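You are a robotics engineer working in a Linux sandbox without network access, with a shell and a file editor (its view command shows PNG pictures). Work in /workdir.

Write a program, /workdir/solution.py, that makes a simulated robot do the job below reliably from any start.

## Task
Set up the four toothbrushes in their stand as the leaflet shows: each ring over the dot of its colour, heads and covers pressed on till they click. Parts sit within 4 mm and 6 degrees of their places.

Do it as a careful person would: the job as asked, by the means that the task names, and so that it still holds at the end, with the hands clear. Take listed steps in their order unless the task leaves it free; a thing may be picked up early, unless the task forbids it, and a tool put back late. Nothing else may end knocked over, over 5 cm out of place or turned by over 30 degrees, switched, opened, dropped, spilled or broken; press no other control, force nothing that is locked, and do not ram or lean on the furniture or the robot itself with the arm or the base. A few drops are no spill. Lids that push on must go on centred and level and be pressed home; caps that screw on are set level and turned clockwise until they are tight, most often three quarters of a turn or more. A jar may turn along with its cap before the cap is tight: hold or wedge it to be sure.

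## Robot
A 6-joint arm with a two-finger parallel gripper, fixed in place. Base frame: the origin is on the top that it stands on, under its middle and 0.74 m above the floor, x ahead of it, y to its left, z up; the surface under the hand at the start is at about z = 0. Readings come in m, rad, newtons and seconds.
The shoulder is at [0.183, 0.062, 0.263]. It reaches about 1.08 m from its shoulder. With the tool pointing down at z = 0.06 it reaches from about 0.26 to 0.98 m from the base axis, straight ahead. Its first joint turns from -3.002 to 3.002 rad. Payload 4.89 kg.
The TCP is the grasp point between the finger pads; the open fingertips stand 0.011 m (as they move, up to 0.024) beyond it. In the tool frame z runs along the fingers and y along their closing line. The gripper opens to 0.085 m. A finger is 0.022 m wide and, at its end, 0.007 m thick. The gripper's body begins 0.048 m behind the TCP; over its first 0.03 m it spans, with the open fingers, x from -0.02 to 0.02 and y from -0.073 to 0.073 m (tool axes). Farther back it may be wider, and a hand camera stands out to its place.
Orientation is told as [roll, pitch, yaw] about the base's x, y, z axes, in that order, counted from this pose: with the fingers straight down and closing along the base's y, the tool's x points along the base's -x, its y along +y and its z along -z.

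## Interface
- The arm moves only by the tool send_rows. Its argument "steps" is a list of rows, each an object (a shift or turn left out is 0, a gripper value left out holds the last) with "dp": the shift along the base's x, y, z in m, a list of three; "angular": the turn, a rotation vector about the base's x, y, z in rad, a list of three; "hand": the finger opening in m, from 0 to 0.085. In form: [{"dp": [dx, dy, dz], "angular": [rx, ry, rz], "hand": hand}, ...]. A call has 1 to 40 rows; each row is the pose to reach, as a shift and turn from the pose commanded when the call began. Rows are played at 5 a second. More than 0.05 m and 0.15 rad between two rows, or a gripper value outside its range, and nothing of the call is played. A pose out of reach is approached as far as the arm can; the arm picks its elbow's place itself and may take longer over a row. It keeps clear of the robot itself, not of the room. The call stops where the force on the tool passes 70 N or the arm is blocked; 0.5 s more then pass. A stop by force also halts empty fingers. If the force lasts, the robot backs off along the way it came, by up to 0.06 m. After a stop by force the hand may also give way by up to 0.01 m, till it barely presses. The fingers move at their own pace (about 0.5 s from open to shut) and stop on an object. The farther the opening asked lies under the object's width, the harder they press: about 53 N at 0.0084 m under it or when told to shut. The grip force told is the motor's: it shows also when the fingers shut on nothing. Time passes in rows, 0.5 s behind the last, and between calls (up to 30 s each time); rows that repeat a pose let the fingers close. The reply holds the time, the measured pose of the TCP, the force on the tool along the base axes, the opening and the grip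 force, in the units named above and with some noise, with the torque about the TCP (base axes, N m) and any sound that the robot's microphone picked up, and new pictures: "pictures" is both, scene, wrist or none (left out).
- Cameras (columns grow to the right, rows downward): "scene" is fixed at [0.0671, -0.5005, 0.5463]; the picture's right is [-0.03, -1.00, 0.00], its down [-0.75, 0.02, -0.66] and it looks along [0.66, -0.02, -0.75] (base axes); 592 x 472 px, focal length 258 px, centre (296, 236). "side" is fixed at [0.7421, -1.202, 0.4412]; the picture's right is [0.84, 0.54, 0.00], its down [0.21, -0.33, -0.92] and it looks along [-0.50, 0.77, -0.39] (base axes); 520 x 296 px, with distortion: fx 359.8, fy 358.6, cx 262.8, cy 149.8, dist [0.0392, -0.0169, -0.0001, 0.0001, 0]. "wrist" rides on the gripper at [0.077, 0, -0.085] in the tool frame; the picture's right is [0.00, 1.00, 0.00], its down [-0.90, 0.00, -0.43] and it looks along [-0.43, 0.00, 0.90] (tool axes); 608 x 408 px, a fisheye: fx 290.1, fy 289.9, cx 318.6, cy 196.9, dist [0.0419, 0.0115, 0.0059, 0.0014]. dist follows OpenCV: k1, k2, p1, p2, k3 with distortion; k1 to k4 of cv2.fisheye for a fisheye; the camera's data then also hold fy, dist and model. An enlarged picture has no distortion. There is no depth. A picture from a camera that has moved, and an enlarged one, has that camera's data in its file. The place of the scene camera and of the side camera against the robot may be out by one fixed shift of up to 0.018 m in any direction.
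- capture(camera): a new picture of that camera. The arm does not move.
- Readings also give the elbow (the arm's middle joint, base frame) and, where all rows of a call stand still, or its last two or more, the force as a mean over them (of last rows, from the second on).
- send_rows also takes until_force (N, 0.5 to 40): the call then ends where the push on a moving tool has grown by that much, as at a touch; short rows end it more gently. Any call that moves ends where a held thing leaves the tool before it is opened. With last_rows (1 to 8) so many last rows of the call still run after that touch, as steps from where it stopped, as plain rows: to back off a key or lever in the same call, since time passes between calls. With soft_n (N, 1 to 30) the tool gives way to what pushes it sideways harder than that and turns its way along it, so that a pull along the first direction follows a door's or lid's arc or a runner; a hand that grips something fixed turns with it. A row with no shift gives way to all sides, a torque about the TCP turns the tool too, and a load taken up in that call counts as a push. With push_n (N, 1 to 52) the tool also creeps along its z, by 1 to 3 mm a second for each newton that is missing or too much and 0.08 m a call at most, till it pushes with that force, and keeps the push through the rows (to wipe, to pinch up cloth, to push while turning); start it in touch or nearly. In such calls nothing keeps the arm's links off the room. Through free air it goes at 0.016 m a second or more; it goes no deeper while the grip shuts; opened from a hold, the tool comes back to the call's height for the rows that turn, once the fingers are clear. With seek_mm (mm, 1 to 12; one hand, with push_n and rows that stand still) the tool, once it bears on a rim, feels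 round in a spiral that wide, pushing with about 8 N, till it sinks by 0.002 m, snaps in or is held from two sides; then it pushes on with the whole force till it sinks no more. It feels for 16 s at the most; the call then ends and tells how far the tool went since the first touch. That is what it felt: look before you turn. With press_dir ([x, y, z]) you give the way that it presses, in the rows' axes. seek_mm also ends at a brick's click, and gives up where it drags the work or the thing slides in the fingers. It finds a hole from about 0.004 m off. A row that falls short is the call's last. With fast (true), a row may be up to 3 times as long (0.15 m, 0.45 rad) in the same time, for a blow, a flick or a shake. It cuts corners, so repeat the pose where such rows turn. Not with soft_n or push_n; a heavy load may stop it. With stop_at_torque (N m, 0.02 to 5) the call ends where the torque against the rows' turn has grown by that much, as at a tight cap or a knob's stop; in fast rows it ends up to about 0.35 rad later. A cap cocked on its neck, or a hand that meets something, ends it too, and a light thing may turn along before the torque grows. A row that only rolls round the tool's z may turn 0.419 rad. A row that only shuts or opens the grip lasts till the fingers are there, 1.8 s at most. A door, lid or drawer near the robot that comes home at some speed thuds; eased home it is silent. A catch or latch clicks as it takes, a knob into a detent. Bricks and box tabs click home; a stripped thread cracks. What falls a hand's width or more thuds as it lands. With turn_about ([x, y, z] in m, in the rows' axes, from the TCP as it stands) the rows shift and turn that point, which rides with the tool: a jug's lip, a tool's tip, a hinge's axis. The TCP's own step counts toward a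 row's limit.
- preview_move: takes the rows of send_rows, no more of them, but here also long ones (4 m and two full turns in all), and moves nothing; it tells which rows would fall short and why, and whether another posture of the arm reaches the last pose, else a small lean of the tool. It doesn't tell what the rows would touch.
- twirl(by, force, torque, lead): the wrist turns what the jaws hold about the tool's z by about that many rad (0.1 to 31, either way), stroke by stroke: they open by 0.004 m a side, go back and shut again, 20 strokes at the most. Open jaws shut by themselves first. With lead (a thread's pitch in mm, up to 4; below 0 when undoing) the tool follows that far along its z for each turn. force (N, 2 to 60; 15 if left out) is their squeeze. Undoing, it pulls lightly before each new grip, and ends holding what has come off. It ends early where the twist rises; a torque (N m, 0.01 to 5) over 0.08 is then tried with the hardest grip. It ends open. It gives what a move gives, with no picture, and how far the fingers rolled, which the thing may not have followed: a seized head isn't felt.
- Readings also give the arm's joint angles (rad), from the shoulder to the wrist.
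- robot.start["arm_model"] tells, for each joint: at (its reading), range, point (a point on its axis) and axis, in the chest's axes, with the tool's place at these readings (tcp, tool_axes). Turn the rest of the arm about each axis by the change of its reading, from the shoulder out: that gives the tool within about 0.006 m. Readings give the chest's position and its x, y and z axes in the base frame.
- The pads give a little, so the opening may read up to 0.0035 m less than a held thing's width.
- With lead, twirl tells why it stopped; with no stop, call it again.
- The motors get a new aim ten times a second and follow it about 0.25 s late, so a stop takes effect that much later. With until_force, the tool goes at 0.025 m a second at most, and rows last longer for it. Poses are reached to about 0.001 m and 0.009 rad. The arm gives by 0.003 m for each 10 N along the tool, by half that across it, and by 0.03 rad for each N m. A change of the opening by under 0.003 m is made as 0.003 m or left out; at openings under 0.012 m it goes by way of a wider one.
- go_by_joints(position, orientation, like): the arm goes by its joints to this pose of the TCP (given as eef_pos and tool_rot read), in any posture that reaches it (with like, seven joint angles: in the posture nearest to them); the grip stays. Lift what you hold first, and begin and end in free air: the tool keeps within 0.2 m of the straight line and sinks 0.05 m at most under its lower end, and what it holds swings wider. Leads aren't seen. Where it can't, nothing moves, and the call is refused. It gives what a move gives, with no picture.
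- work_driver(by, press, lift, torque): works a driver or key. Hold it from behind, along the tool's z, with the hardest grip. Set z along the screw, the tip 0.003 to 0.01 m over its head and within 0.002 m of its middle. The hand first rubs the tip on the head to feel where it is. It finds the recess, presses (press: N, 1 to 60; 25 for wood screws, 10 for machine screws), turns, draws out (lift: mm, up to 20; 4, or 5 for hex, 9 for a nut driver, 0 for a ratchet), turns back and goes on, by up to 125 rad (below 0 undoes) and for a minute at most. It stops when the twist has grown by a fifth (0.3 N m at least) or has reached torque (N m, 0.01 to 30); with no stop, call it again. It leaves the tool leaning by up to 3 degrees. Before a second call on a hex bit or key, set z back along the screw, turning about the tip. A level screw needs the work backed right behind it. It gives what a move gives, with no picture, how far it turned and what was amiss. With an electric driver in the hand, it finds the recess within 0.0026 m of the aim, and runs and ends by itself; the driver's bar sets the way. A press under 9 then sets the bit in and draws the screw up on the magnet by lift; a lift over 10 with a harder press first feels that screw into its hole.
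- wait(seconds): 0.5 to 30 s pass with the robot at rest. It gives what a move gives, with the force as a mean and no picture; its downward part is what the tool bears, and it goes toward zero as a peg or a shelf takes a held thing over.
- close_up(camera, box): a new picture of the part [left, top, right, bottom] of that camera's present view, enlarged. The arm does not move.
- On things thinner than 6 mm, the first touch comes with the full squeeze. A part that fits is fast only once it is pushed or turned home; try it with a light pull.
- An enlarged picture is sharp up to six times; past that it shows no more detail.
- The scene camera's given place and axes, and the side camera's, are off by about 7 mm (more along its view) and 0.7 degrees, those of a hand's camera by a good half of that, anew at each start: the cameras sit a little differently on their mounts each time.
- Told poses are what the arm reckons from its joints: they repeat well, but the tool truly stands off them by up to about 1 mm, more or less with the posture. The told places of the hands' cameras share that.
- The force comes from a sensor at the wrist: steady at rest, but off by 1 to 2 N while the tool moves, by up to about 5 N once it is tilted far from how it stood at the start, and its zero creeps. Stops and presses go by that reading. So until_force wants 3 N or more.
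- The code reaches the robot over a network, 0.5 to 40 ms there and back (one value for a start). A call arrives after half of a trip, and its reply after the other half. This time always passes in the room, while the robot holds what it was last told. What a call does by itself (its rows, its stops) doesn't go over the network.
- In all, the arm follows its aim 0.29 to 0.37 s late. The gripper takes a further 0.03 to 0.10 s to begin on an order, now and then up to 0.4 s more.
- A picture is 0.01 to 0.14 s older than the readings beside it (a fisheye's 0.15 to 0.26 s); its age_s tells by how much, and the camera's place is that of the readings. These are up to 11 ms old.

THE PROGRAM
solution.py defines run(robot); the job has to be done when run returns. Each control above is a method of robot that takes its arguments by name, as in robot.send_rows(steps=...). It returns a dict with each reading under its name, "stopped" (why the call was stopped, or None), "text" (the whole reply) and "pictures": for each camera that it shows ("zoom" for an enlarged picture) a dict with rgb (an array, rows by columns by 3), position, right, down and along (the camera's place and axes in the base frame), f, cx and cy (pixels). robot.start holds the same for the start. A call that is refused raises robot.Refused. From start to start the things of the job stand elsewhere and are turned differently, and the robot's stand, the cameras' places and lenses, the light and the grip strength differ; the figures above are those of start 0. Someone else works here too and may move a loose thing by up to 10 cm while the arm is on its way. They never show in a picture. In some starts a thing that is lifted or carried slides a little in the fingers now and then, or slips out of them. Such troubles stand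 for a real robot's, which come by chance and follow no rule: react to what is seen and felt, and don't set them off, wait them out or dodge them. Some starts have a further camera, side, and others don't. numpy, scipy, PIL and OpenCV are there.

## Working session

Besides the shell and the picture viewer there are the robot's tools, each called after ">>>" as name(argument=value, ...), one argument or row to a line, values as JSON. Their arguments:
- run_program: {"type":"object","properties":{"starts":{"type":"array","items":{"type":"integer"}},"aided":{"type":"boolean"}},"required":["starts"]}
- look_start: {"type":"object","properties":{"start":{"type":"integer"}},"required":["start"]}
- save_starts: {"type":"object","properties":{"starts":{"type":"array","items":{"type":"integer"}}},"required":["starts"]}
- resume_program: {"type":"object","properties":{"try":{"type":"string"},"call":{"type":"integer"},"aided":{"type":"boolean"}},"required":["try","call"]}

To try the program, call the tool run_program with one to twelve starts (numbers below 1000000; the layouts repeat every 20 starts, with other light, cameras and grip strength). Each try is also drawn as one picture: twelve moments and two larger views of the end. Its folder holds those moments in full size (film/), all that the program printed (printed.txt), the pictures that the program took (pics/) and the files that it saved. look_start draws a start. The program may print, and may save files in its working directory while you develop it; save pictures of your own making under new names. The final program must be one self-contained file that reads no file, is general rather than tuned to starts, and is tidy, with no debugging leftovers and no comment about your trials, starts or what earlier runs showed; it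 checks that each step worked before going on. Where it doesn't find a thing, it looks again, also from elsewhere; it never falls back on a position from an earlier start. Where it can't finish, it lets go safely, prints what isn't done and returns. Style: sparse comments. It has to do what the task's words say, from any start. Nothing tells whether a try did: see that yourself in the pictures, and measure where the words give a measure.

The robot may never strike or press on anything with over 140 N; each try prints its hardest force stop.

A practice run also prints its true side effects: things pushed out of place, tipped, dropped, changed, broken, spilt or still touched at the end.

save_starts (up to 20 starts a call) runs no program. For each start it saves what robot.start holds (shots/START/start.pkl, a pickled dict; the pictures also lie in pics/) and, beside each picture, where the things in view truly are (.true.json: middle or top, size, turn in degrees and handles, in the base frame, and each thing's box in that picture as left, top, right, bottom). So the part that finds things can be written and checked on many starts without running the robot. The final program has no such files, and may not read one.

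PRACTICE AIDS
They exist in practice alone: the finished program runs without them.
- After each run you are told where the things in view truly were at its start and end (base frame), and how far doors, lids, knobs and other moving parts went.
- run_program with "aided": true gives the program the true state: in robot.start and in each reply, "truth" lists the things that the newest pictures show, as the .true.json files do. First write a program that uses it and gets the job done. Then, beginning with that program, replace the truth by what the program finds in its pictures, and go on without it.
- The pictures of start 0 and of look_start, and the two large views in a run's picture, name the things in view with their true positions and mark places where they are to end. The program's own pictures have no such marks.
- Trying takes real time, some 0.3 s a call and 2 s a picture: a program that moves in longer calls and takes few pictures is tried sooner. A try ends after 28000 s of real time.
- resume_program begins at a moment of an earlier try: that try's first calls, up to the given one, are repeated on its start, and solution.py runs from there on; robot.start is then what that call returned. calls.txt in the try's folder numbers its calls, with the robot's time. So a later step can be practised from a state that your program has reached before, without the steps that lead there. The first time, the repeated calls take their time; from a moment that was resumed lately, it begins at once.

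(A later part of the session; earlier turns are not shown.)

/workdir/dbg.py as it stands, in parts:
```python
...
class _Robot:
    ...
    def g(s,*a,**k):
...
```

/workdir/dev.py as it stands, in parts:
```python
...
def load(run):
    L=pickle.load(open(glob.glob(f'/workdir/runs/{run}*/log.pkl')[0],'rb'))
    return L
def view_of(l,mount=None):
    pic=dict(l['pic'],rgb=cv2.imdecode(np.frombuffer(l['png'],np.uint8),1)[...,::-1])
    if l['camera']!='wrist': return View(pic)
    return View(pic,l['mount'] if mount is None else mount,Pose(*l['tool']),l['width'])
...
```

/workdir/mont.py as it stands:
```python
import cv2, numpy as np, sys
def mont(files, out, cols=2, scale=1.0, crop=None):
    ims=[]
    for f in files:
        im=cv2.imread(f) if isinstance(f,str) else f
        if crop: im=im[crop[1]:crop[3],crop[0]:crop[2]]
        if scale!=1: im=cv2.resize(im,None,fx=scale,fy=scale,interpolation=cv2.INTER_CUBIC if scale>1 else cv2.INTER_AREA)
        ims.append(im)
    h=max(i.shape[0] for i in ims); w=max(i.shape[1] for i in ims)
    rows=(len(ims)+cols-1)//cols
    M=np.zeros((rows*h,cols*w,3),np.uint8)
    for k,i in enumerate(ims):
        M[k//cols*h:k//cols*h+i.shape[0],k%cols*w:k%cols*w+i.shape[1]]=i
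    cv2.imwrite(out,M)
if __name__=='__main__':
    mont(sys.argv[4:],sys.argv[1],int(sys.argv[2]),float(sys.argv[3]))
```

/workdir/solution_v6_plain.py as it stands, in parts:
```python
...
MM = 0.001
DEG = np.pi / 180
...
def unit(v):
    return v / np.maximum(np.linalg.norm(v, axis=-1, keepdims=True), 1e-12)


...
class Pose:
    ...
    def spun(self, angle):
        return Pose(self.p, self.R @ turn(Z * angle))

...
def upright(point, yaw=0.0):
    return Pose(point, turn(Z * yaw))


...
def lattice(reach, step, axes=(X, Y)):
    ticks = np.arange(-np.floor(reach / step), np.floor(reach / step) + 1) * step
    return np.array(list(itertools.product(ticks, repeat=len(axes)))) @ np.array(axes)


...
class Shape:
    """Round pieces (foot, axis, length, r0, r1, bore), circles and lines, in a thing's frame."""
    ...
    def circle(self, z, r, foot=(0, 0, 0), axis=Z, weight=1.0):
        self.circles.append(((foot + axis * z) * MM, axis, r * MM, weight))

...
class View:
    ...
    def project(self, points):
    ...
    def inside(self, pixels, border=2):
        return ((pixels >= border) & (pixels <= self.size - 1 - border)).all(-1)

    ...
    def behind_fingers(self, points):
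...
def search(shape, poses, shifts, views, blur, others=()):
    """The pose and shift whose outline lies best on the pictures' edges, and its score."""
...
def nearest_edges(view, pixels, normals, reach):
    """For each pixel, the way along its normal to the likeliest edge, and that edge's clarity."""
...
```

>>> run_program(
  starts=[0,1,2,3,4,5,6,7,8,9,10,15],
  aided=true,
)

```text
start 0: the program ran to its end; ended at 151 s after 73 calls; force stops 0; side effects: none; picture: runs/048_start0/film.png
truly, at the start (base frame, m): toothbrush stand middle [0.351, -0.481, 0.018], turned -157.0 degrees; toothbrush handle middle [0.247, -0.88, 0.078], turned 90.0 degrees; blue marker ring middle [0.409, -0.815, 0.004], turned 111.0 degrees; toothbrush handle middle [0.247, -0.82, 0.078], turned 90.0 degrees; pink marker ring middle [0.323, -0.88, 0.008], turned 90.0 degrees; toothbrush handle middle [0.247, -0.76, 0.078], turned 90.0 degrees; green marker ring middle [0.323, -0.7, 0.008], turned 90.0 degrees; toothbrush handle middle [0.247, -0.7, 0.078], turned 90.0 degrees; orange marker ring middle [0.348, -0.815, 0.008], turned -17.0 degrees; sonic brush head middle [0.324, -0.3, 0.037], turned 90.0 degrees; travel cover middle [0.247, -0.3, 0.047], turned 90.0 degrees; sonic brush head middle [0.324, -0.24, 0.037], turned 90.0 degrees; travel cover middle [0.247, -0.24, 0.047], turned 90.0 degrees; sonic brush head middle [0.324, -0.18, 0.037], turned 90.0 degrees; travel cover middle [0.247, -0.18, 0.047], turned 90.0 degrees; sonic brush head middle [0.324, -0.12, 0.037], turned 90.0 degrees
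truly, at the end (base frame, m): toothbrush stand middle [0.351, -0.481, 0.018], turned -158.0 degrees; toothbrush handle middle [0.305, -0.621, 0.015], turned -154.0 degrees; blue marker ring middle [0.409, -0.815, 0.004], turned 111.0 degrees; toothbrush handle middle [0.281, -0.711, 0.078], turned 109.0 degrees; pink marker ring middle [0.323, -0.88, 0.008], turned 90.0 degrees; toothbrush handle middle [0.379, -0.469, 0.082], turned -142.0 degrees; green marker ring middle [0.323, -0.7, 0.008], turned 90.0 degrees; toothbrush handle middle [0.338, -0.578, 0.074], turned 154.0 degrees; orange marker ring middle [0.348, -0.815, 0.008], turned -17.0 degrees; sonic brush head middle [0.324, -0.3, 0.037], turned 90.0 degrees; travel cover middle [0.247, -0.3, 0.047], turned 90.0 degrees; sonic brush head middle [0.324, -0.24, 0.037], turned 90.0 degrees; travel cover middle [0.247, -0.24, 0.047], turned 90.0 degrees; sonic brush head middle [0.324, -0.18, 0.037], turned 90.0 degrees; travel cover middle [0.247, -0.18, 0.047], turned 90.0 degrees; sonic brush head middle [0.324, -0.12, 0.037], turned 90.0 degrees
real 141 s, cpu 9 s, pictures 24

start 1: the program ran to its end; ended at 166 s after 72 calls; force stops 0; side effects: none; picture: runs/048_start1/film.png
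truly, at the start (base frame, m): toothbrush stand middle [0.238, -0.542, 0.018], turned 73.0 degrees; toothbrush handle middle [0.197, -0.93, 0.078], turned 90.0 degrees; blue marker ring middle [0.243, -0.785, 0.008], turned -2.0 degrees; toothbrush handle middle [0.197, -0.87, 0.078], turned 90.0 degrees; pink marker ring middle [0.273, -0.93, 0.008], turned 90.0 degrees; toothbrush handle middle [0.197, -0.81, 0.078], turned 90.0 degrees; green marker ring middle [0.273, -0.75, 0.008], turned 90.0 degrees; toothbrush handle middle [0.197, -0.75, 0.078], turned 90.0 degrees; orange marker ring middle [0.339, -0.781, 0.004], turned -108.0 degrees; sonic brush head middle [0.268, -0.352, 0.037], turned 84.0 degrees; travel cover middle [0.191, -0.343, 0.047], turned 84.0 degrees; sonic brush head middle [0.274, -0.292, 0.037], turned 84.0 degrees; travel cover middle [0.198, -0.284, 0.047], turned 84.0 degrees; sonic brush head middle [0.281, -0.232, 0.037], turned 84.0 degrees; travel cover middle [0.204, -0.224, 0.047], turned 84.0 degrees; sonic brush head middle [0.287, -0.173, 0.037], turned 84.0 degrees
truly, at the end (base frame, m): toothbrush stand middle [0.238, -0.542, 0.018], turned 73.0 degrees; toothbrush handle middle [0.24, -0.612, 0.11], turned 82.0 degrees; blue marker ring middle [0.243, -0.785, 0.008], turned -2.0 degrees; toothbrush handle middle [0.518, -0.642, 0.014], turned -25.0 degrees; pink marker ring middle [0.273, -0.93, 0.008], turned 90.0 degrees; toothbrush handle middle [0.155, -0.669, 0.018], turned 42.0 degrees; green marker ring middle [0.273, -0.75, 0.008], turned 90.0 degrees; toothbrush handle middle [0.025, -0.716, 0.014], turned -11.0 degrees; orange marker ring middle [0.339, -0.781, 0.004], turned -108.0 degrees; sonic brush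 head middle [0.268, -0.352, 0.037], turned 84.0 degrees; travel cover middle [0.191, -0.343, 0.047], turned 84.0 degrees; sonic brush head middle [0.274, -0.292, 0.037], turned 84.0 degrees; travel cover middle [0.198, -0.284, 0.047], turned 84.0 degrees; sonic brush head middle [0.281, -0.232, 0.037], turned 84.0 degrees; travel cover middle [0.204, -0.224, 0.047], turned 84.0 degrees; sonic brush head middle [0.287, -0.173, 0.037], turned 84.0 degrees
real 159 s, cpu 16 s, pictures 24

start 2: the program ran to its end; ended at 159 s after 74 calls; force stops 0; side effects: none; picture: runs/048_start2/film.png
truly, at the start (base frame, m): toothbrush stand middle [0.328, -0.578, 0.018], turned -4.0 degrees; toothbrush handle middle [0.297, -0.88, 0.078], turned 90.0 degrees; blue marker ring middle [0.393, -0.742, 0.008], turned 119.0 degrees; toothbrush handle middle [0.297, -0.82, 0.078], turned 90.0 degrees; pink marker ring middle [0.373, -0.88, 0.008], turned 90.0 degrees; toothbrush handle middle [0.297, -0.76, 0.078], turned 90.0 degrees; green marker ring middle [0.373, -0.7, 0.008], turned 90.0 degrees; toothbrush handle middle [0.297, -0.7, 0.078], turned 90.0 degrees; orange marker ring middle [0.373, -0.82, 0.008], turned 90.0 degrees; sonic brush head middle [0.374, -0.3, 0.037], turned 90.0 degrees; travel cover middle [0.297, -0.3, 0.047], turned 90.0 degrees; sonic brush head middle [0.374, -0.24, 0.037], turned 90.0 degrees; travel cover middle [0.297, -0.24, 0.047], turned 90.0 degrees; sonic brush head middle [0.374, -0.18, 0.037], turned 90.0 degrees; travel cover middle [0.297, -0.18, 0.047], turned 90.0 degrees; sonic brush head middle [0.374, -0.12, 0.037], turned 90.0 degrees
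truly, at the end (base frame, m): toothbrush stand middle [0.328, -0.578, 0.018], turned -4.0 degrees; toothbrush handle middle [0.329, -0.733, 0.02], turned 6.0 degrees; blue marker ring middle [0.398, -0.742, 0.008], turned 126.0 degrees; toothbrush handle middle [0.377, -0.74, 0.017], turned 0.0 degrees; pink marker ring middle [0.373, -0.879, 0.008], turned 90.0 degrees; toothbrush handle middle [0.293, -0.591, 0.049], turned -3.0 degrees; green marker ring middle [0.398, -0.723, 0.008], turned 126.0 degrees; toothbrush handle middle [0.239, -0.572, 0.082], turned -9.0 degrees; orange marker ring middle [0.392, -0.837, 0.008], turned 69.0 degrees; sonic brush head middle [0.374, -0.3, 0.037], turned 90.0 degrees; travel cover middle [0.297, -0.3, 0.047], turned 90.0 degrees; sonic brush head middle [0.374, -0.24, 0.037], turned 90.0 degrees; travel cover middle [0.297, -0.24, 0.047], turned 90.0 degrees; sonic brush head middle [0.374, -0.18, 0.037], turned 90.0 degrees; travel cover middle [0.297, -0.18, 0.047], turned 90.0 degrees; sonic brush head middle [0.374, -0.12, 0.037], turned 90.0 degrees
real 148 s, cpu 10 s, pictures 25

start 3: the program ran to its end; ended at 151 s after 72 calls; force stops 0; side effects: none; picture: runs/048_start3/film.png
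truly, at the start (base frame, m): toothbrush stand middle [0.357, -0.539, 0.018], turned 174.0 degrees; toothbrush handle middle [0.31, -0.85, 0.078], turned 97.0 degrees; blue marker ring middle [0.498, -0.742, 0.004], turned 157.0 degrees; toothbrush handle middle [0.302, -0.79, 0.078], turned 97.0 degrees; pink marker ring middle [0.385, -0.841, 0.008], turned 97.0 degrees; toothbrush handle middle [0.295, -0.731, 0.078], turned 97.0 degrees; green marker ring middle [0.363, -0.662, 0.008], turned 97.0 degrees; toothbrush handle middle [0.288, -0.671, 0.078], turned 97.0 degrees; orange marker ring middle [0.461, -0.805, 0.004], turned 15.0 degrees; sonic brush head middle [0.374, -0.3, 0.037], turned 90.0 degrees; travel cover middle [0.297, -0.3, 0.047], turned 90.0 degrees; sonic brush head middle [0.374, -0.24, 0.037], turned 90.0 degrees; travel cover middle [0.297, -0.24, 0.047], turned 90.0 degrees; sonic brush head middle [0.374, -0.18, 0.037], turned 90.0 degrees; travel cover middle [0.297, -0.18, 0.047], turned 90.0 degrees; sonic brush head middle [0.374, -0.12, 0.037], turned 90.0 degrees
truly, at the end (base frame, m): toothbrush stand middle [0.357, -0.539, 0.018], turned 174.0 degrees; toothbrush handle middle [0.142, -0.596, 0.014], turned -5.0 degrees; blue marker ring middle [0.498, -0.742, 0.004], turned 157.0 degrees; toothbrush handle middle [0.253, -0.591, 0.014], turned -111.0 degrees; pink marker ring middle [0.385, -0.841, 0.008], turned 97.0 degrees; toothbrush handle middle [0.324, -0.719, 0.017], turned -175.0 degrees; green marker ring middle [0.387, -0.684, 0.008], turned 90.0 degrees; toothbrush handle middle [0.385, -0.648, 0.023], turned -33.0 degrees; orange marker ring middle [0.461, -0.805, 0.004], turned 15.0 degrees; sonic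 brush head middle [0.374, -0.3, 0.037], turned 90.0 degrees; travel cover middle [0.297, -0.3, 0.047], turned 90.0 degrees; sonic brush head middle [0.374, -0.24, 0.037], turned 90.0 degrees; travel cover middle [0.297, -0.24, 0.047], turned 90.0 degrees; sonic brush head middle [0.374, -0.18, 0.037], turned 90.0 degrees; travel cover middle [0.297, -0.18, 0.047], turned 90.0 degrees; sonic brush head middle [0.374, -0.12, 0.037], turned 90.0 degrees
real 141 s, cpu 11 s, pictures 24

start 4: the program ran to its end; ended at 155 s after 72 calls; force stops 0; side effects: none; picture: runs/048_start4/film.png
truly, at the start (base frame, m): toothbrush stand middle [0.396, -0.557, 0.018], turned 133.0 degrees; toothbrush handle middle [0.297, -0.93, 0.078], turned 90.0 degrees; blue marker ring middle [0.387, -0.869, 0.008], turned 63.0 degrees; toothbrush handle middle [0.297, -0.87, 0.078], turned 90.0 degrees; pink marker ring middle [0.373, -0.93, 0.008], turned 90.0 degrees; toothbrush handle middle [0.297, -0.81, 0.078], turned 90.0 degrees; green marker ring middle [0.373, -0.75, 0.008], turned 90.0 degrees; toothbrush handle middle [0.297, -0.75, 0.078], turned 90.0 degrees; orange marker ring middle [0.432, -0.857, 0.004], turned 3.0 degrees; sonic brush head middle [0.374, -0.35, 0.037], turned 90.0 degrees; travel cover middle [0.297, -0.35, 0.047], turned 90.0 degrees; sonic brush head middle [0.374, -0.29, 0.037], turned 90.0 degrees; travel cover middle [0.297, -0.29, 0.047], turned 90.0 degrees; sonic brush head middle [0.374, -0.23, 0.037], turned 90.0 degrees; travel cover middle [0.297, -0.23, 0.047], turned 90.0 degrees; sonic brush head middle [0.374, -0.17, 0.037], turned 90.0 degrees
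truly, at the end (base frame, m): toothbrush stand middle [0.396, -0.557, 0.018], turned 133.0 degrees; toothbrush handle middle [0.128, -0.693, 0.014], turned 5.0 degrees; blue marker ring middle [0.367, -0.792, 0.008], turned 46.0 degrees; toothbrush handle middle [0.272, -0.757, 0.078], turned 76.0 degrees; pink marker ring middle [0.34, -0.846, 0.008], turned 72.0 degrees; toothbrush handle middle [0.385, -0.7, 0.02], turned 163.0 degrees; green marker ring middle [0.411, -0.681, 0.008], turned 76.0 degrees; toothbrush handle middle [0.458, -0.622, 0.082], turned 116.0 degrees; orange marker ring middle [0.432, -0.857, 0.004], turned 3.0 degrees; sonic brush head middle [0.374, -0.35, 0.037], turned 90.0 degrees; travel cover middle [0.297, -0.35, 0.047], turned 90.0 degrees; sonic brush head middle [0.374, -0.29, 0.037], turned 90.0 degrees; travel cover middle [0.297, -0.29, 0.047], turned 90.0 degrees; sonic brush head middle [0.374, -0.23, 0.037], turned 90.0 degrees; travel cover middle [0.297, -0.23, 0.047], turned 90.0 degrees; sonic brush head middle [0.374, -0.17, 0.037], turned 90.0 degrees
real 148 s, cpu 9 s, pictures 24

start 5: the program ran to its end; ended at 205 s after 87 calls; force stops 0; side effects: none; picture: runs/048_start5/film.png
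truly, at the start (base frame, m): toothbrush stand middle [0.42, -0.538, 0.018], turned 67.0 degrees; toothbrush handle middle [0.293, -0.918, 0.078], turned 90.0 degrees; blue marker ring middle [0.448, -0.861, 0.004], turned -123.0 degrees; toothbrush handle middle [0.294, -0.858, 0.078], turned 90.0 degrees; pink marker ring middle [0.369, -0.918, 0.008], turned 90.0 degrees; toothbrush handle middle [0.294, -0.798, 0.078], turned 90.0 degrees; green marker ring middle [0.37, -0.738, 0.008], turned 90.0 degrees; toothbrush handle middle [0.294, -0.738, 0.078], turned 90.0 degrees; orange marker ring middle [0.448, -0.756, 0.004], turned -2.0 degrees; sonic brush head middle [0.374, -0.35, 0.037], turned 90.0 degrees; travel cover middle [0.297, -0.35, 0.047], turned 90.0 degrees; sonic brush head middle [0.374, -0.29, 0.037], turned 90.0 degrees; travel cover middle [0.297, -0.29, 0.047], turned 90.0 degrees; sonic brush head middle [0.374, -0.23, 0.037], turned 90.0 degrees; travel cover middle [0.297, -0.23, 0.047], turned 90.0 degrees; sonic brush head middle [0.374, -0.17, 0.037], turned 90.0 degrees
truly, at the end (base frame, m): toothbrush stand middle [0.42, -0.538, 0.018], turned 67.0 degrees; toothbrush handle middle [0.345, -0.768, 0.017], turned -29.0 degrees; blue marker ring middle [0.448, -0.861, 0.004], turned -123.0 degrees; toothbrush handle middle [0.471, -0.701, 0.014], turned -119.0 degrees; pink marker ring middle [0.369, -0.918, 0.008], turned 90.0 degrees; toothbrush handle middle [0.458, -0.478, 0.049], turned -29.0 degrees; green marker ring middle [0.304, -0.715, 0.008], turned 110.0 degrees; toothbrush handle middle [0.32, -0.68, 0.074], turned 82.0 degrees; orange marker ring middle [0.448, -0.756, 0.004], turned -2.0 degrees; sonic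 brush head middle [0.374, -0.35, 0.037], turned 90.0 degrees; travel cover middle [0.297, -0.35, 0.047], turned 90.0 degrees; sonic brush head middle [0.374, -0.29, 0.037], turned 90.0 degrees; travel cover middle [0.297, -0.29, 0.047], turned 90.0 degrees; sonic brush head middle [0.374, -0.23, 0.037], turned 90.0 degrees; travel cover middle [0.297, -0.23, 0.047], turned 90.0 degrees; sonic brush head middle [0.374, -0.17, 0.037], turned 90.0 degrees
real 173 s, cpu 11 s, pictures 30

start 6: the program ran to its end; ended at 161 s after 74 calls; force stops 0; side effects: none; picture: runs/048_start6/film.png
truly, at the start (base frame, m): toothbrush stand middle [0.323, -0.565, 0.018], turned 133.0 degrees; toothbrush handle middle [0.297, -0.93, 0.078], turned 90.0 degrees; blue marker ring middle [0.355, -0.801, 0.008], turned 137.0 degrees; toothbrush handle middle [0.297, -0.87, 0.078], turned 90.0 degrees; pink marker ring middle [0.373, -0.93, 0.008], turned 90.0 degrees; toothbrush handle middle [0.297, -0.81, 0.078], turned 90.0 degrees; green marker ring middle [0.373, -0.75, 0.008], turned 90.0 degrees; toothbrush handle middle [0.297, -0.75, 0.078], turned 90.0 degrees; orange marker ring middle [0.451, -0.833, 0.004], turned -3.0 degrees; sonic brush head middle [0.374, -0.35, 0.037], turned 90.0 degrees; travel cover middle [0.297, -0.35, 0.047], turned 90.0 degrees; sonic brush head middle [0.374, -0.29, 0.037], turned 90.0 degrees; travel cover middle [0.297, -0.29, 0.047], turned 90.0 degrees; sonic brush head middle [0.374, -0.23, 0.037], turned 90.0 degrees; travel cover middle [0.297, -0.23, 0.047], turned 90.0 degrees; sonic brush head middle [0.374, -0.17, 0.037], turned 90.0 degrees
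truly, at the end (base frame, m): toothbrush stand middle [0.323, -0.565, 0.018], turned 133.0 degrees; toothbrush handle middle [0.133, -0.583, 0.014], turned -7.0 degrees; blue marker ring middle [0.355, -0.801, 0.008], turned 137.0 degrees; toothbrush handle middle [0.119, -0.752, 0.013], turned -19.0 degrees; pink marker ring middle [0.373, -0.93, 0.008], turned 90.0 degrees; toothbrush handle middle [0.343, -0.587, 0.082], turned 155.0 degrees; green marker ring middle [0.373, -0.75, 0.008], turned 90.0 degrees; toothbrush handle middle [0.211, -0.635, 0.013], turned -76.0 degrees; orange marker ring middle [0.451, -0.833, 0.004], turned -3.0 degrees; sonic brush head middle [0.374, -0.35, 0.037], turned 90.0 degrees; travel cover middle [0.297, -0.35, 0.047], turned 90.0 degrees; sonic brush head middle [0.374, -0.29, 0.037], turned 90.0 degrees; travel cover middle [0.297, -0.29, 0.047], turned 90.0 degrees; sonic brush head middle [0.374, -0.23, 0.037], turned 90.0 degrees; travel cover middle [0.297, -0.23, 0.047], turned 90.0 degrees; sonic brush head middle [0.374, -0.17, 0.037], turned 90.0 degrees
real 143 s, cpu 9 s, pictures 24

start 7: the program ran to its end; ended at 167 s after 76 calls; force stops 0; side effects: tb handle1 on the floor; picture: runs/048_start7/film.png
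truly, at the start (base frame, m): toothbrush stand middle [0.356, -0.527, 0.018], turned 50.0 degrees; toothbrush handle middle [0.297, -0.93, 0.078], turned 90.0 degrees; blue marker ring middle [0.354, -0.869, 0.008], turned -48.0 degrees; toothbrush handle middle [0.297, -0.87, 0.078], turned 90.0 degrees; pink marker ring middle [0.373, -0.93, 0.008], turned 90.0 degrees; toothbrush handle middle [0.297, -0.81, 0.078], turned 90.0 degrees; green marker ring middle [0.373, -0.75, 0.008], turned 90.0 degrees; toothbrush handle middle [0.297, -0.75, 0.078], turned 90.0 degrees; orange marker ring middle [0.445, -0.79, 0.004], turned -145.0 degrees; sonic brush head middle [0.374, -0.35, 0.037], turned 90.0 degrees; travel cover middle [0.297, -0.35, 0.047], turned 90.0 degrees; sonic brush head middle [0.374, -0.29, 0.037], turned 90.0 degrees; travel cover middle [0.297, -0.29, 0.047], turned 90.0 degrees; sonic brush head middle [0.374, -0.23, 0.037], turned 90.0 degrees; travel cover middle [0.297, -0.23, 0.047], turned 90.0 degrees; sonic brush head middle [0.374, -0.17, 0.037], turned 90.0 degrees
truly, at the end (base frame, m): toothbrush stand middle [0.356, -0.527, 0.018], turned 50.0 degrees; toothbrush handle middle [0.352, -0.748, 0.021], turned -167.0 degrees; blue marker ring middle [0.354, -0.869, 0.008], turned -48.0 degrees; toothbrush handle middle [1.471, -0.436, -0.726], turned 156.0 degrees; pink marker ring middle [0.373, -0.93, 0.008], turned 90.0 degrees; toothbrush handle middle [0.336, -0.55, 0.082], turned 47.0 degrees; green marker ring middle [0.396, -0.743, 0.008], turned 82.0 degrees; toothbrush handle middle [0.108, -0.561, 0.014], turned -2.0 degrees; orange marker ring middle [0.445, -0.79, 0.004], turned -145.0 degrees; sonic brush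 head middle [0.374, -0.35, 0.037], turned 90.0 degrees; travel cover middle [0.297, -0.35, 0.047], turned 90.0 degrees; sonic brush head middle [0.374, -0.29, 0.037], turned 90.0 degrees; travel cover middle [0.297, -0.29, 0.047], turned 90.0 degrees; sonic brush head middle [0.374, -0.23, 0.037], turned 90.0 degrees; travel cover middle [0.297, -0.23, 0.047], turned 90.0 degrees; sonic brush head middle [0.374, -0.17, 0.037], turned 90.0 degrees
real 152 s, cpu 10 s, pictures 24

start 8: the program ran to its end; ended at 152 s after 72 calls; force stops 0; side effects: none; picture: runs/048_start8/film.png
truly, at the start (base frame, m): toothbrush stand middle [0.394, -0.481, 0.018], turned 126.0 degrees; toothbrush handle middle [0.297, -0.88, 0.078], turned 90.0 degrees; blue marker ring middle [0.373, -0.76, 0.008], turned 90.0 degrees; toothbrush handle middle [0.297, -0.82, 0.078], turned 90.0 degrees; pink marker ring middle [0.373, -0.88, 0.008], turned 90.0 degrees; toothbrush handle middle [0.297, -0.76, 0.078], turned 90.0 degrees; green marker ring middle [0.373, -0.7, 0.008], turned 90.0 degrees; toothbrush handle middle [0.297, -0.7, 0.078], turned 90.0 degrees; orange marker ring middle [0.457, -0.798, 0.004], turned 159.0 degrees; sonic brush head middle [0.374, -0.3, 0.037], turned 90.0 degrees; travel cover middle [0.297, -0.3, 0.047], turned 90.0 degrees; sonic brush head middle [0.374, -0.24, 0.037], turned 90.0 degrees; travel cover middle [0.297, -0.24, 0.047], turned 90.0 degrees; sonic brush head middle [0.374, -0.18, 0.037], turned 90.0 degrees; travel cover middle [0.297, -0.18, 0.047], turned 90.0 degrees; sonic brush head middle [0.374, -0.12, 0.037], turned 90.0 degrees
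truly, at the end (base frame, m): toothbrush stand middle [0.394, -0.481, 0.018], turned 126.0 degrees; toothbrush handle middle [0.43, -0.661, 0.02], turned -53.0 degrees; blue marker ring middle [0.373, -0.76, 0.008], turned 90.0 degrees; toothbrush handle middle [0.26, -0.476, 0.014], turned 66.0 degrees; pink marker ring middle [0.373, -0.88, 0.008], turned 90.0 degrees; toothbrush handle middle [0.517, -0.447, 0.014], turned 114.0 degrees; green marker ring middle [0.397, -0.704, 0.008], turned 57.0 degrees; toothbrush handle middle [0.333, -0.571, 0.014], turned 83.0 degrees; orange marker ring middle [0.457, -0.798, 0.004], turned 159.0 degrees; sonic brush head middle [0.374, -0.3, 0.037], turned 90.0 degrees; travel cover middle [0.297, -0.3, 0.047], turned 90.0 degrees; sonic brush head middle [0.374, -0.24, 0.037], turned 90.0 degrees; travel cover middle [0.297, -0.24, 0.047], turned 90.0 degrees; sonic brush head middle [0.374, -0.18, 0.037], turned 90.0 degrees; travel cover middle [0.297, -0.18, 0.047], turned 90.0 degrees; sonic brush head middle [0.374, -0.12, 0.037], turned 90.0 degrees
real 138 s, cpu 9 s, pictures 24

start 9: the program ran to its end; ended at 165 s after 74 calls; force stops 0; side effects: none; picture: runs/048_start9/film.png
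truly, at the start (base frame, m): toothbrush stand middle [0.398, -0.478, 0.018], turned -123.0 degrees; toothbrush handle middle [0.297, -0.88, 0.078], turned 90.0 degrees; blue marker ring middle [0.451, -0.74, 0.004], turned -39.0 degrees; toothbrush handle middle [0.297, -0.82, 0.078], turned 90.0 degrees; pink marker ring middle [0.373, -0.88, 0.008], turned 90.0 degrees; toothbrush handle middle [0.297, -0.76, 0.078], turned 90.0 degrees; green marker ring middle [0.373, -0.7, 0.008], turned 90.0 degrees; toothbrush handle middle [0.297, -0.7, 0.078], turned 90.0 degrees; orange marker ring middle [0.457, -0.785, 0.004], turned -166.0 degrees; sonic brush head middle [0.374, -0.3, 0.037], turned 90.0 degrees; travel cover middle [0.297, -0.3, 0.047], turned 90.0 degrees; sonic brush head middle [0.374, -0.24, 0.037], turned 90.0 degrees; travel cover middle [0.297, -0.24, 0.047], turned 90.0 degrees; sonic brush head middle [0.374, -0.18, 0.037], turned 90.0 degrees; travel cover middle [0.297, -0.18, 0.047], turned 90.0 degrees; sonic brush head middle [0.374, -0.12, 0.037], turned 90.0 degrees
truly, at the end (base frame, m): toothbrush stand middle [0.398, -0.478, 0.018], turned -123.0 degrees; toothbrush handle middle [0.27, -0.703, 0.08], turned 100.0 degrees; blue marker ring middle [0.451, -0.74, 0.004], turned -39.0 degrees; toothbrush handle middle [0.146, -0.446, 0.014], turned -8.0 degrees; pink marker ring middle [0.373, -0.879, 0.008], turned 91.0 degrees; toothbrush handle middle [0.414, -0.453, 0.082], turned -100.0 degrees; green marker ring middle [0.372, -0.7, 0.008], turned 90.0 degrees; toothbrush handle middle [0.428, -0.637, 0.014], turned 46.0 degrees; orange marker ring middle [0.457, -0.785, 0.004], turned -166.0 degrees; sonic brush head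 middle [0.374, -0.3, 0.037], turned 90.0 degrees; travel cover middle [0.297, -0.3, 0.047], turned 90.0 degrees; sonic brush head middle [0.374, -0.24, 0.037], turned 90.0 degrees; travel cover middle [0.297, -0.24, 0.047], turned 90.0 degrees; sonic brush head middle [0.374, -0.18, 0.037], turned 90.0 degrees; travel cover middle [0.297, -0.18, 0.047], turned 90.0 degrees; sonic brush head middle [0.374, -0.12, 0.037], turned 90.0 degrees
real 146 s, cpu 10 s, pictures 24

start 10: the program ran to its end; ended at 158 s after 75 calls; force stops 0; side effects: none; picture: runs/048_start10/film.png
truly, at the start (base frame, m): toothbrush stand middle [0.324, -0.51, 0.018], turned 97.0 degrees; toothbrush handle middle [0.297, -0.88, 0.078], turned 90.0 degrees; blue marker ring middle [0.396, -0.755, 0.008], turned 163.0 degrees; toothbrush handle middle [0.297, -0.82, 0.078], turned 90.0 degrees; pink marker ring middle [0.373, -0.88, 0.008], turned 90.0 degrees; toothbrush handle middle [0.297, -0.76, 0.078], turned 90.0 degrees; green marker ring middle [0.373, -0.7, 0.008], turned 90.0 degrees; toothbrush handle middle [0.297, -0.7, 0.078], turned 90.0 degrees; orange marker ring middle [0.373, -0.82, 0.008], turned 90.0 degrees; sonic brush head middle [0.374, -0.3, 0.037], turned 90.0 degrees; travel cover middle [0.297, -0.3, 0.047], turned 90.0 degrees; sonic brush head middle [0.374, -0.24, 0.037], turned 90.0 degrees; travel cover middle [0.297, -0.24, 0.047], turned 90.0 degrees; sonic brush head middle [0.374, -0.18, 0.037], turned 90.0 degrees; travel cover middle [0.297, -0.18, 0.047], turned 90.0 degrees; sonic brush head middle [0.374, -0.12, 0.037], turned 90.0 degrees
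truly, at the end (base frame, m): toothbrush stand middle [0.324, -0.51, 0.018], turned 97.0 degrees; toothbrush handle middle [0.313, -0.42, 0.082], turned 96.0 degrees; blue marker ring middle [0.396, -0.755, 0.008], turned 163.0 degrees; toothbrush handle middle [0.313, -0.592, 0.11], turned 108.0 degrees; pink marker ring middle [0.373, -0.88, 0.008], turned 90.0 degrees; toothbrush handle middle [0.328, -0.54, 0.082], turned 101.0 degrees; green marker ring middle [0.373, -0.7, 0.008], turned 90.0 degrees; toothbrush handle middle [0.138, -0.605, 0.014], turned -15.0 degrees; orange marker ring middle [0.373, -0.82, 0.008], turned 90.0 degrees; sonic brush head middle [0.374, -0.3, 0.037], turned 90.0 degrees; travel cover middle [0.297, -0.3, 0.047], turned 90.0 degrees; sonic brush head middle [0.374, -0.24, 0.037], turned 90.0 degrees; travel cover middle [0.297, -0.24, 0.047], turned 90.0 degrees; sonic brush head middle [0.374, -0.18, 0.037], turned 90.0 degrees; travel cover middle [0.297, -0.18, 0.047], turned 90.0 degrees; sonic brush head middle [0.374, -0.12, 0.037], turned 90.0 degrees
real 150 s, cpu 9 s, pictures 24

start 15: the program ran to its end; ended at 178 s after 77 calls; force stops 0; side effects: none; picture: runs/048_start15/film.png
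truly, at the start (base frame, m): toothbrush stand middle [0.345, -0.506, 0.018], turned -20.0 degrees; toothbrush handle middle [0.227, -0.842, 0.078], turned 77.0 degrees; blue marker ring middle [0.352, -0.743, 0.008], turned 51.0 degrees; toothbrush handle middle [0.241, -0.783, 0.078], turned 77.0 degrees; pink marker ring middle [0.301, -0.858, 0.008], turned 77.0 degrees; toothbrush handle middle [0.254, -0.725, 0.078], turned 77.0 degrees; green marker ring middle [0.341, -0.683, 0.008], turned 77.0 degrees; toothbrush handle middle [0.267, -0.666, 0.078], turned 77.0 degrees; orange marker ring middle [0.359, -0.824, 0.004], turned -17.0 degrees; sonic brush head middle [0.319, -0.305, 0.037], turned 85.0 degrees; travel cover middle [0.242, -0.298, 0.047], turned 85.0 degrees; sonic brush head middle [0.324, -0.245, 0.037], turned 85.0 degrees; travel cover middle [0.247, -0.238, 0.047], turned 85.0 degrees; sonic brush head middle [0.329, -0.185, 0.037], turned 85.0 degrees; travel cover middle [0.253, -0.178, 0.047], turned 85.0 degrees; sonic brush head middle [0.335, -0.125, 0.037], turned 85.0 degrees
truly, at the end (base frame, m): toothbrush stand middle [0.345, -0.506, 0.018], turned -20.0 degrees; toothbrush handle middle [0.289, -0.574, 0.014], turned -133.0 degrees; blue marker ring middle [0.352, -0.743, 0.008], turned 51.0 degrees; toothbrush handle middle [0.345, -0.586, 0.013], turned -131.0 degrees; pink marker ring middle [0.301, -0.859, 0.008], turned 78.0 degrees; toothbrush handle middle [0.32, -0.39, 0.03], turned 106.0 degrees; green marker ring middle [0.37, -0.668, 0.008], turned 49.0 degrees; toothbrush handle middle [0.423, -0.619, 0.013], turned 46.0 degrees; orange marker ring middle [0.359, -0.824, 0.004], turned -17.0 degrees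; sonic brush head middle [0.319, -0.304, 0.037], turned 85.0 degrees; travel cover middle [0.242, -0.298, 0.047], turned 85.0 degrees; sonic brush head middle [0.324, -0.245, 0.037], turned 85.0 degrees; travel cover middle [0.248, -0.238, 0.047], turned 85.0 degrees; sonic brush head middle [0.329, -0.185, 0.037], turned 85.0 degrees; travel cover middle [0.253, -0.178, 0.047], turned 85.0 degrees; sonic brush head middle [0.334, -0.125, 0.037], turned 85.0 degrees
real 164 s, cpu 9 s, pictures 24
```

```bash
cd /workdir && cp solution_v6_plain.py solution.py; grep -n -E "picture|> pick" runs/048_start3/trace.txt | head -20; python3 - <<'E'
from dev import *
ims=[]
for n in (1,3,6,15):
    L=load(f'048_start{n}/'[:-1]+'') if n!=1 else pickle.load(open('/workdir/runs/048_start1/log.pkl','rb'))
    for i in (12,13,14):
        v=view_of(L[i]); im=v.rgb[...,::-1].copy(); cv2.putText(im,f'{n} {i}',(3,20),0,0.7,(0,255,0),2); ims.append(im)
mont(ims,'v/a.png',3,scale=0.85)
E
```

```text
4:  2    picture 0
9:  4    picture 1
13:  6    picture 2
17:  8    picture 3
21: 10    picture 4
25: 12    picture 5
31: 15    picture 6
37: 16    picture 7
40: 18    picture 8
46: 19    picture 9
51: 21    picture 10
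53: 23    picture 11
72: 25  picture 12
74: 27  picture 13
76: 29  picture 14
77: 29  > pick handle
84: 32     picture 15
108: 39  > pick handle
114: 41     picture 16
135: 47  > pick handle
```

View /workdir/v/a.png

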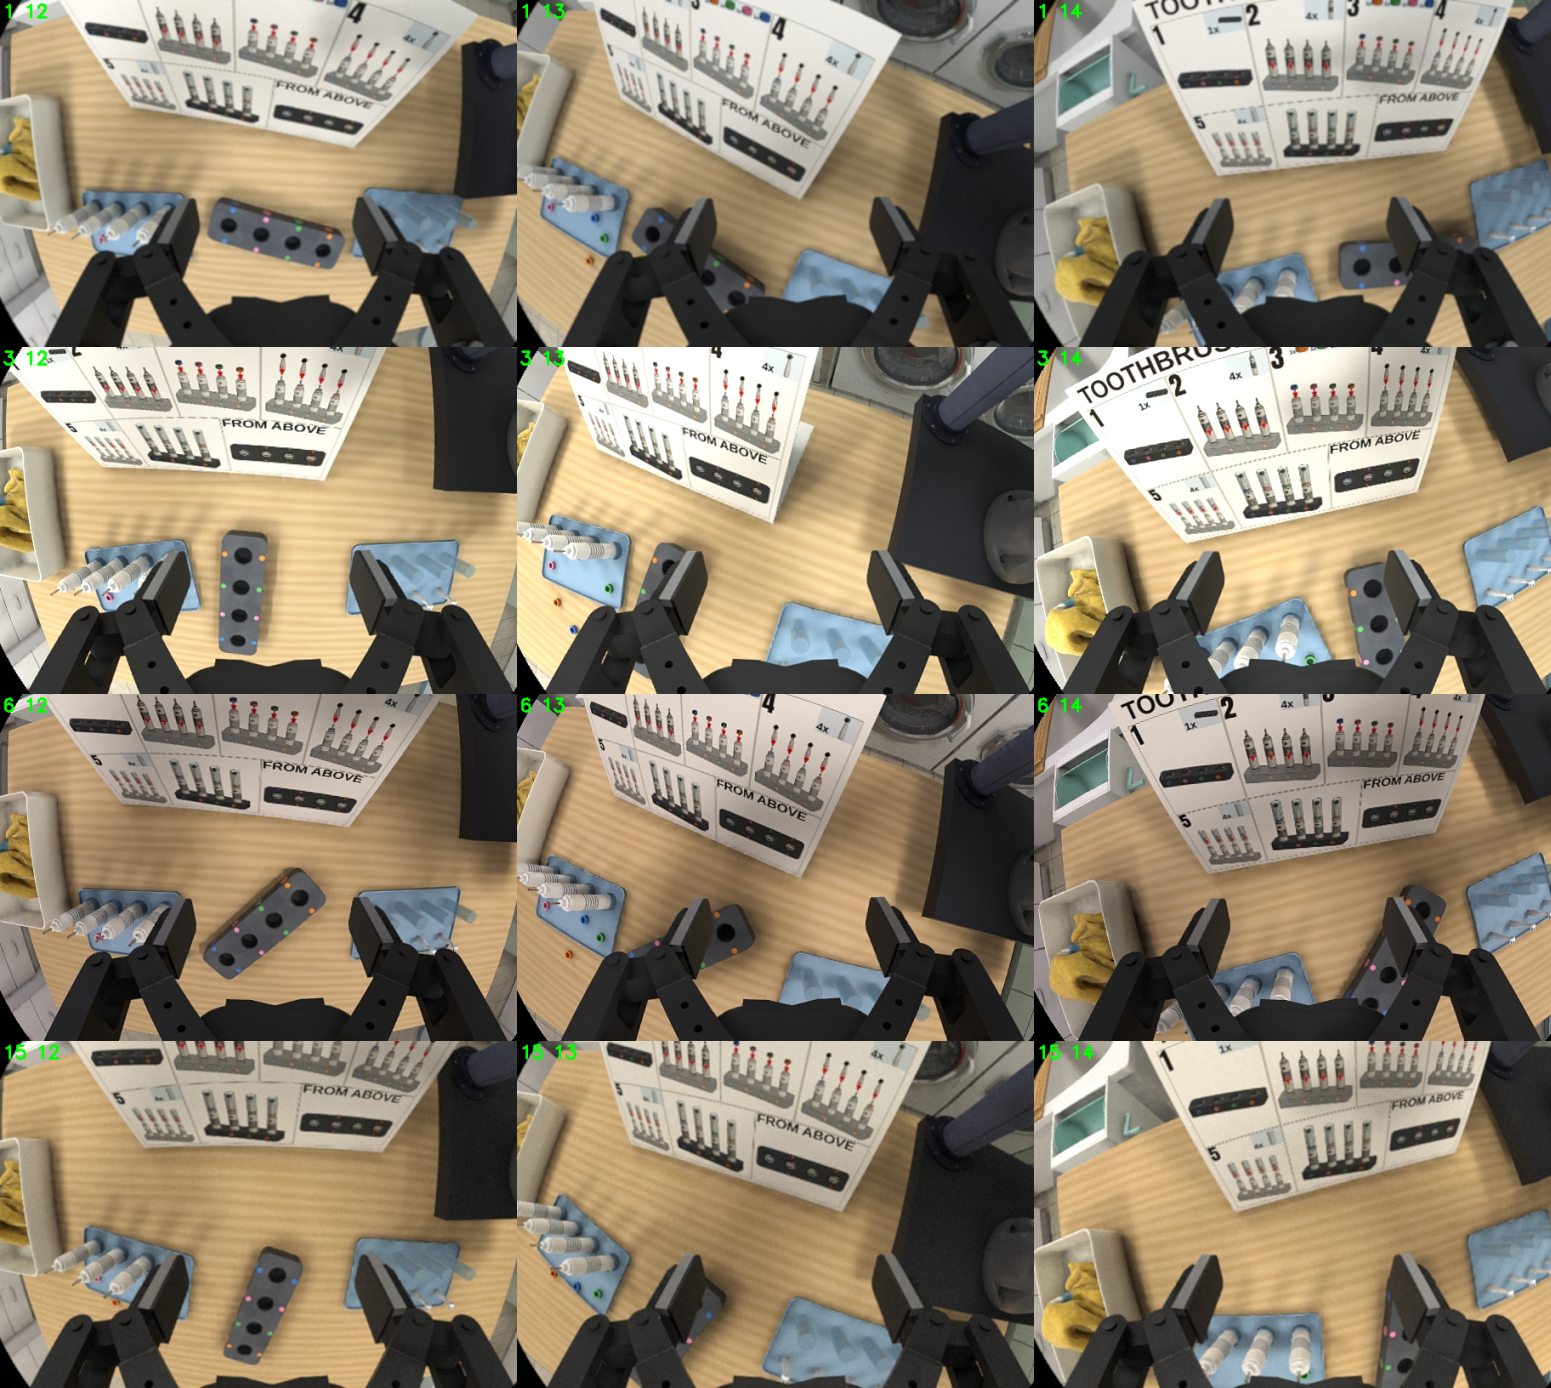

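```bash
cd /workdir && cat > lf.py <<'E'
from dev import *
def LOG(n,run='048'): return pickle.load(open(f'/workdir/runs/{run}_start{n}/log.pkl','rb'))
def corners(w,l,lean,z0=0):
    up=np.array([-np.sin(lean),0,np.cos(lean)])*l
    return np.array([(0,-w/2,z0),(0,w/2,z0),up+(0,w/2,z0),up+(0,-w/2,z0)])
if __name__=='__main__':
    L=LOG(1); V={i:view_of(L[i]) for i in (12,13,14)}
    obs=[(13,1,(335,233)),(13,2,(452,39)),(13,0,(121,114)),(12,1,(416,173)),(12,0,(155,127)),(14,0,(218,206)),(14,1,(488,175))]
    def f(x):
        c=upright((x[0],x[1],0),x[2])(corners(*x[3:6]))
        return np.hstack([V[i].project(c[k])-uv for i,k,uv in obs])
    r=least_squares(f,[0.05,-0.55,0,0.4,0.3,0.6]); print(r.x*[1000,1000,57.3,1000,1000,57.3],r.fun)
    x=r.x
    for n in (1,3,6,15,0,2,4,5,7,8,9,10):
        L=LOG(n); views=[view_of(L[i]) for i in (12,13,14)]
        def shape(w,l,lean,z0=0):
            s=Shape(0,0,clear=True); c=corners(w,l,lean,z0); s.lines=[np.array([c[i],c[(i+1)%4]]) for i in range(4)]; return s
        S=shape(*x[3:6]); g=upright((0.1,-0.55,0),0)
        pose,sc=search(S,[g.spun(a) for a in np.arange(-30,31,2)*DEG],lattice(0.14,0.004),views,0.003)
        y=np.r_[pose.p[:2],pose.yaw,x[3:6],0]
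        t=np.linspace(0.03,0.97,40)[:,None]
        def pts(y):
            c=upright((y[0],y[1],0),y[2])(corners(*y[3:7])); return np.vstack([c[i]+t*(c[(i+1)%4]-c[i]) for i in range(4)]),np.vstack([np.tile(unit(c[(i+1)%4]-c[i]),(40,1)) for i in range(4)])
        for reach in (4,3,2,1.5,1.5):
            P,T=pts(y); data=[]
            for v in views:
                px=v.project(P); keep=v.inside(px,8)&~v.behind_fingers(P); a=unit(v.project(P+T*1e-4)-px); nrm=a[:,::-1]*(1,-1)
                way,cl=nearest_edges(v,px[keep],nrm[keep],reach); data.append((v,keep,px[keep]+way[:,None]*nrm[keep],nrm[keep],cl))
            r=least_squares(lambda y:np.hstack([((v.project(pts(y)[0][k])-q)*nn).sum(1)*c for v,k,q,nn,c in data]),y,loss='soft_l1',f_scale=0.5,x_scale=0.01); y=r.x
        print(n,'%.2f'%sc,y*[1000,1000,57.3,1000,1000,57.3,1000],'rms %.2f'%np.sqrt(np.mean(r.fun**2)))
E
python3 lf.py
```

```text
[  32.22 -606.2   -10.88  425.42  293.29   39.42] [ 1.81  1.77  0.    0.    2.06  3.08  1.42 -0.52 -0.2  -2.04 -1.65  0.62 -4.78  0.93]
1 0.41 [  32.96 -610.1   -11.16  427.34  290.28   39.28    6.37] rms 0.74
3 0.52 [ 124.76 -607.15   -4.98  425.34  293.94   37.67    0.23] rms 0.80
6 0.49 [ 118.57 -620.23   -6.83  424.99  290.79   40.24    9.  ] rms 0.62
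15 0.47 [  46.17 -495.99   -1.36  410.42  242.17   30.96    6.86] rms 0.59
0 0.45 [  84.82 -523.63   -7.07  419.75  295.7    37.44    4.28] rms 0.75
2 0.50 [ 128.35 -494.24  -14.62  434.25  296.6    40.9     1.48] rms 0.67
4 0.48 [ 111.89 -622.31   -1.13  424.95  288.66   39.33    9.06] rms 0.65
5 0.47 [ 117.45 -513.6     2.91  420.44  154.74   29.78    4.72] rms 0.53
7 0.52 [  95.58 -582.94   -1.73  422.78  244.48   35.59    8.27] rms 0.67
8 0.53 [  84.53 -596.5    -0.76  420.97  284.97   36.     10.15] rms 0.75
9 0.48 [ 117.71 -521.65   -6.96  428.43  293.39   42.76    9.84] rms 0.89
10 0.54 [ 135.34 -569.49  -15.89  424.    284.89   38.32   11.14] rms 0.68
```

```bash
cd /workdir && cat > lf2.py <<'E'
from lf import *
# edges between paper and wood only (colour ratio), common shape
def chroma(v):
    r=v.rgb.astype(np.float32)+10; c=(r[...,2]-r[...,0])/(r[...,2]+r[...,0]); v.tone=np.dstack([c*12]*3).astype(np.float32); v.slopes={}; return v
init={1:(33,-610,-11.2),3:(125,-607,-5),6:(119,-620,-6.8),15:(46,-496,-1.4),0:(85,-524,-7),2:(128,-494,-14.6),4:(112,-622,-1.1),5:(117,-514,2.9),7:(96,-583,-1.7),8:(85,-596,-0.8),9:(118,-522,-7),10:(135,-569,-15.9)}
t=np.linspace(0.03,0.97,40)[:,None]
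def pts(y):
    c=upright((y[0],y[1],0),y[2])(corners(*y[3:7])); return np.vstack([c[i]+t*(c[(i+1)%4]-c[i]) for i in range(4)]),np.vstack([np.tile(unit(c[(i+1)%4]-c[i]),(40,1)) for i in range(4)])
ims=[]
for n,g in init.items():
    L=LOG(n); views=[chroma(view_of(L[i])) for i in (12,13,14)]
    y=np.r_[g[0]*MM,g[1]*MM,g[2]*DEG,0.425,0.297,38*DEG,0.003]
    for reach in (5,4,3,2,1.5,1.5):
        P,T=pts(y); data=[]
        for v in views:
            px=v.project(P); keep=v.inside(px,8)&~v.behind_fingers(P); a=unit(v.project(P+T*1e-4)-px); nrm=a[:,::-1]*(1,-1)
            way,cl=nearest_edges(v,px[keep],nrm[keep],reach); data.append((v,keep,px[keep]+way[:,None]*nrm[keep],nrm[keep],cl))
        r=least_squares(lambda y:np.hstack([((v.project(pts(y)[0][k])-q)*nn).sum(1)*c for v,k,q,nn,c in data]+[[(y[4]-0.297)*100]]),y,loss='soft_l1',f_scale=0.5,x_scale=0.01); y=r.x
    print(n,y*[1000,1000,57.3,1000,1000,57.3,1000],'rms %.2f'%np.sqrt(np.mean(r.fun**2)))
    if n in (3,10,5):
        for v in views[1:]:
            im=cv2.resize(v.rgb[:260,60:520,::-1],None,fx=1.7,fy=1.7,interpolation=cv2.INTER_CUBIC)
            for uv in v.project(pts(y)[0]): cv2.circle(im,tuple(np.round(((uv-(60,0)+0.5)*1.7-0.5)*16).astype(int).tolist()),16,(0,0,255),-1,cv2.LINE_AA,4)
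            ims.append(im)
mont(ims,'v/a.png',2)
E
python3 lf2.py
```

```text
1 [  33.8  -608.92  -11.09  420.89  301.9    29.76    4.79] rms 0.30
3 [ 125.87 -599.94   -5.05  420.88  293.88   30.05    4.14] rms 0.29
6 [ 118.62 -619.37   -6.76  420.9   297.     30.31    4.36] rms 0.25
15 [  46.1  -500.98   -1.38  421.41  297.01   30.18    3.97] rms 0.33
0 [  84.7  -527.95   -7.05  420.59  306.54   30.11    4.59] rms 0.34
2 [ 129.4  -491.97  -14.69  420.93  303.66   30.03    4.26] rms 0.35
4 [ 111.8  -620.79   -1.11  420.55  293.16   29.92    4.72] rms 0.22
5 [ 117.91 -513.69    2.95  421.34  297.01   29.81    4.42] rms 0.52
7 [  95.47 -583.48   -1.72  420.6   297.     29.95    5.22] rms 0.28
8 [  83.5  -596.58   -0.69  423.24  295.35   30.      0.89] rms 0.39
9 [ 117.93 -520.01   -6.93  420.55  299.95   29.86    5.16] rms 0.55
10 [ 135.93 -569.29  -15.75  420.46  302.5    30.22    5.04] rms 0.43
```

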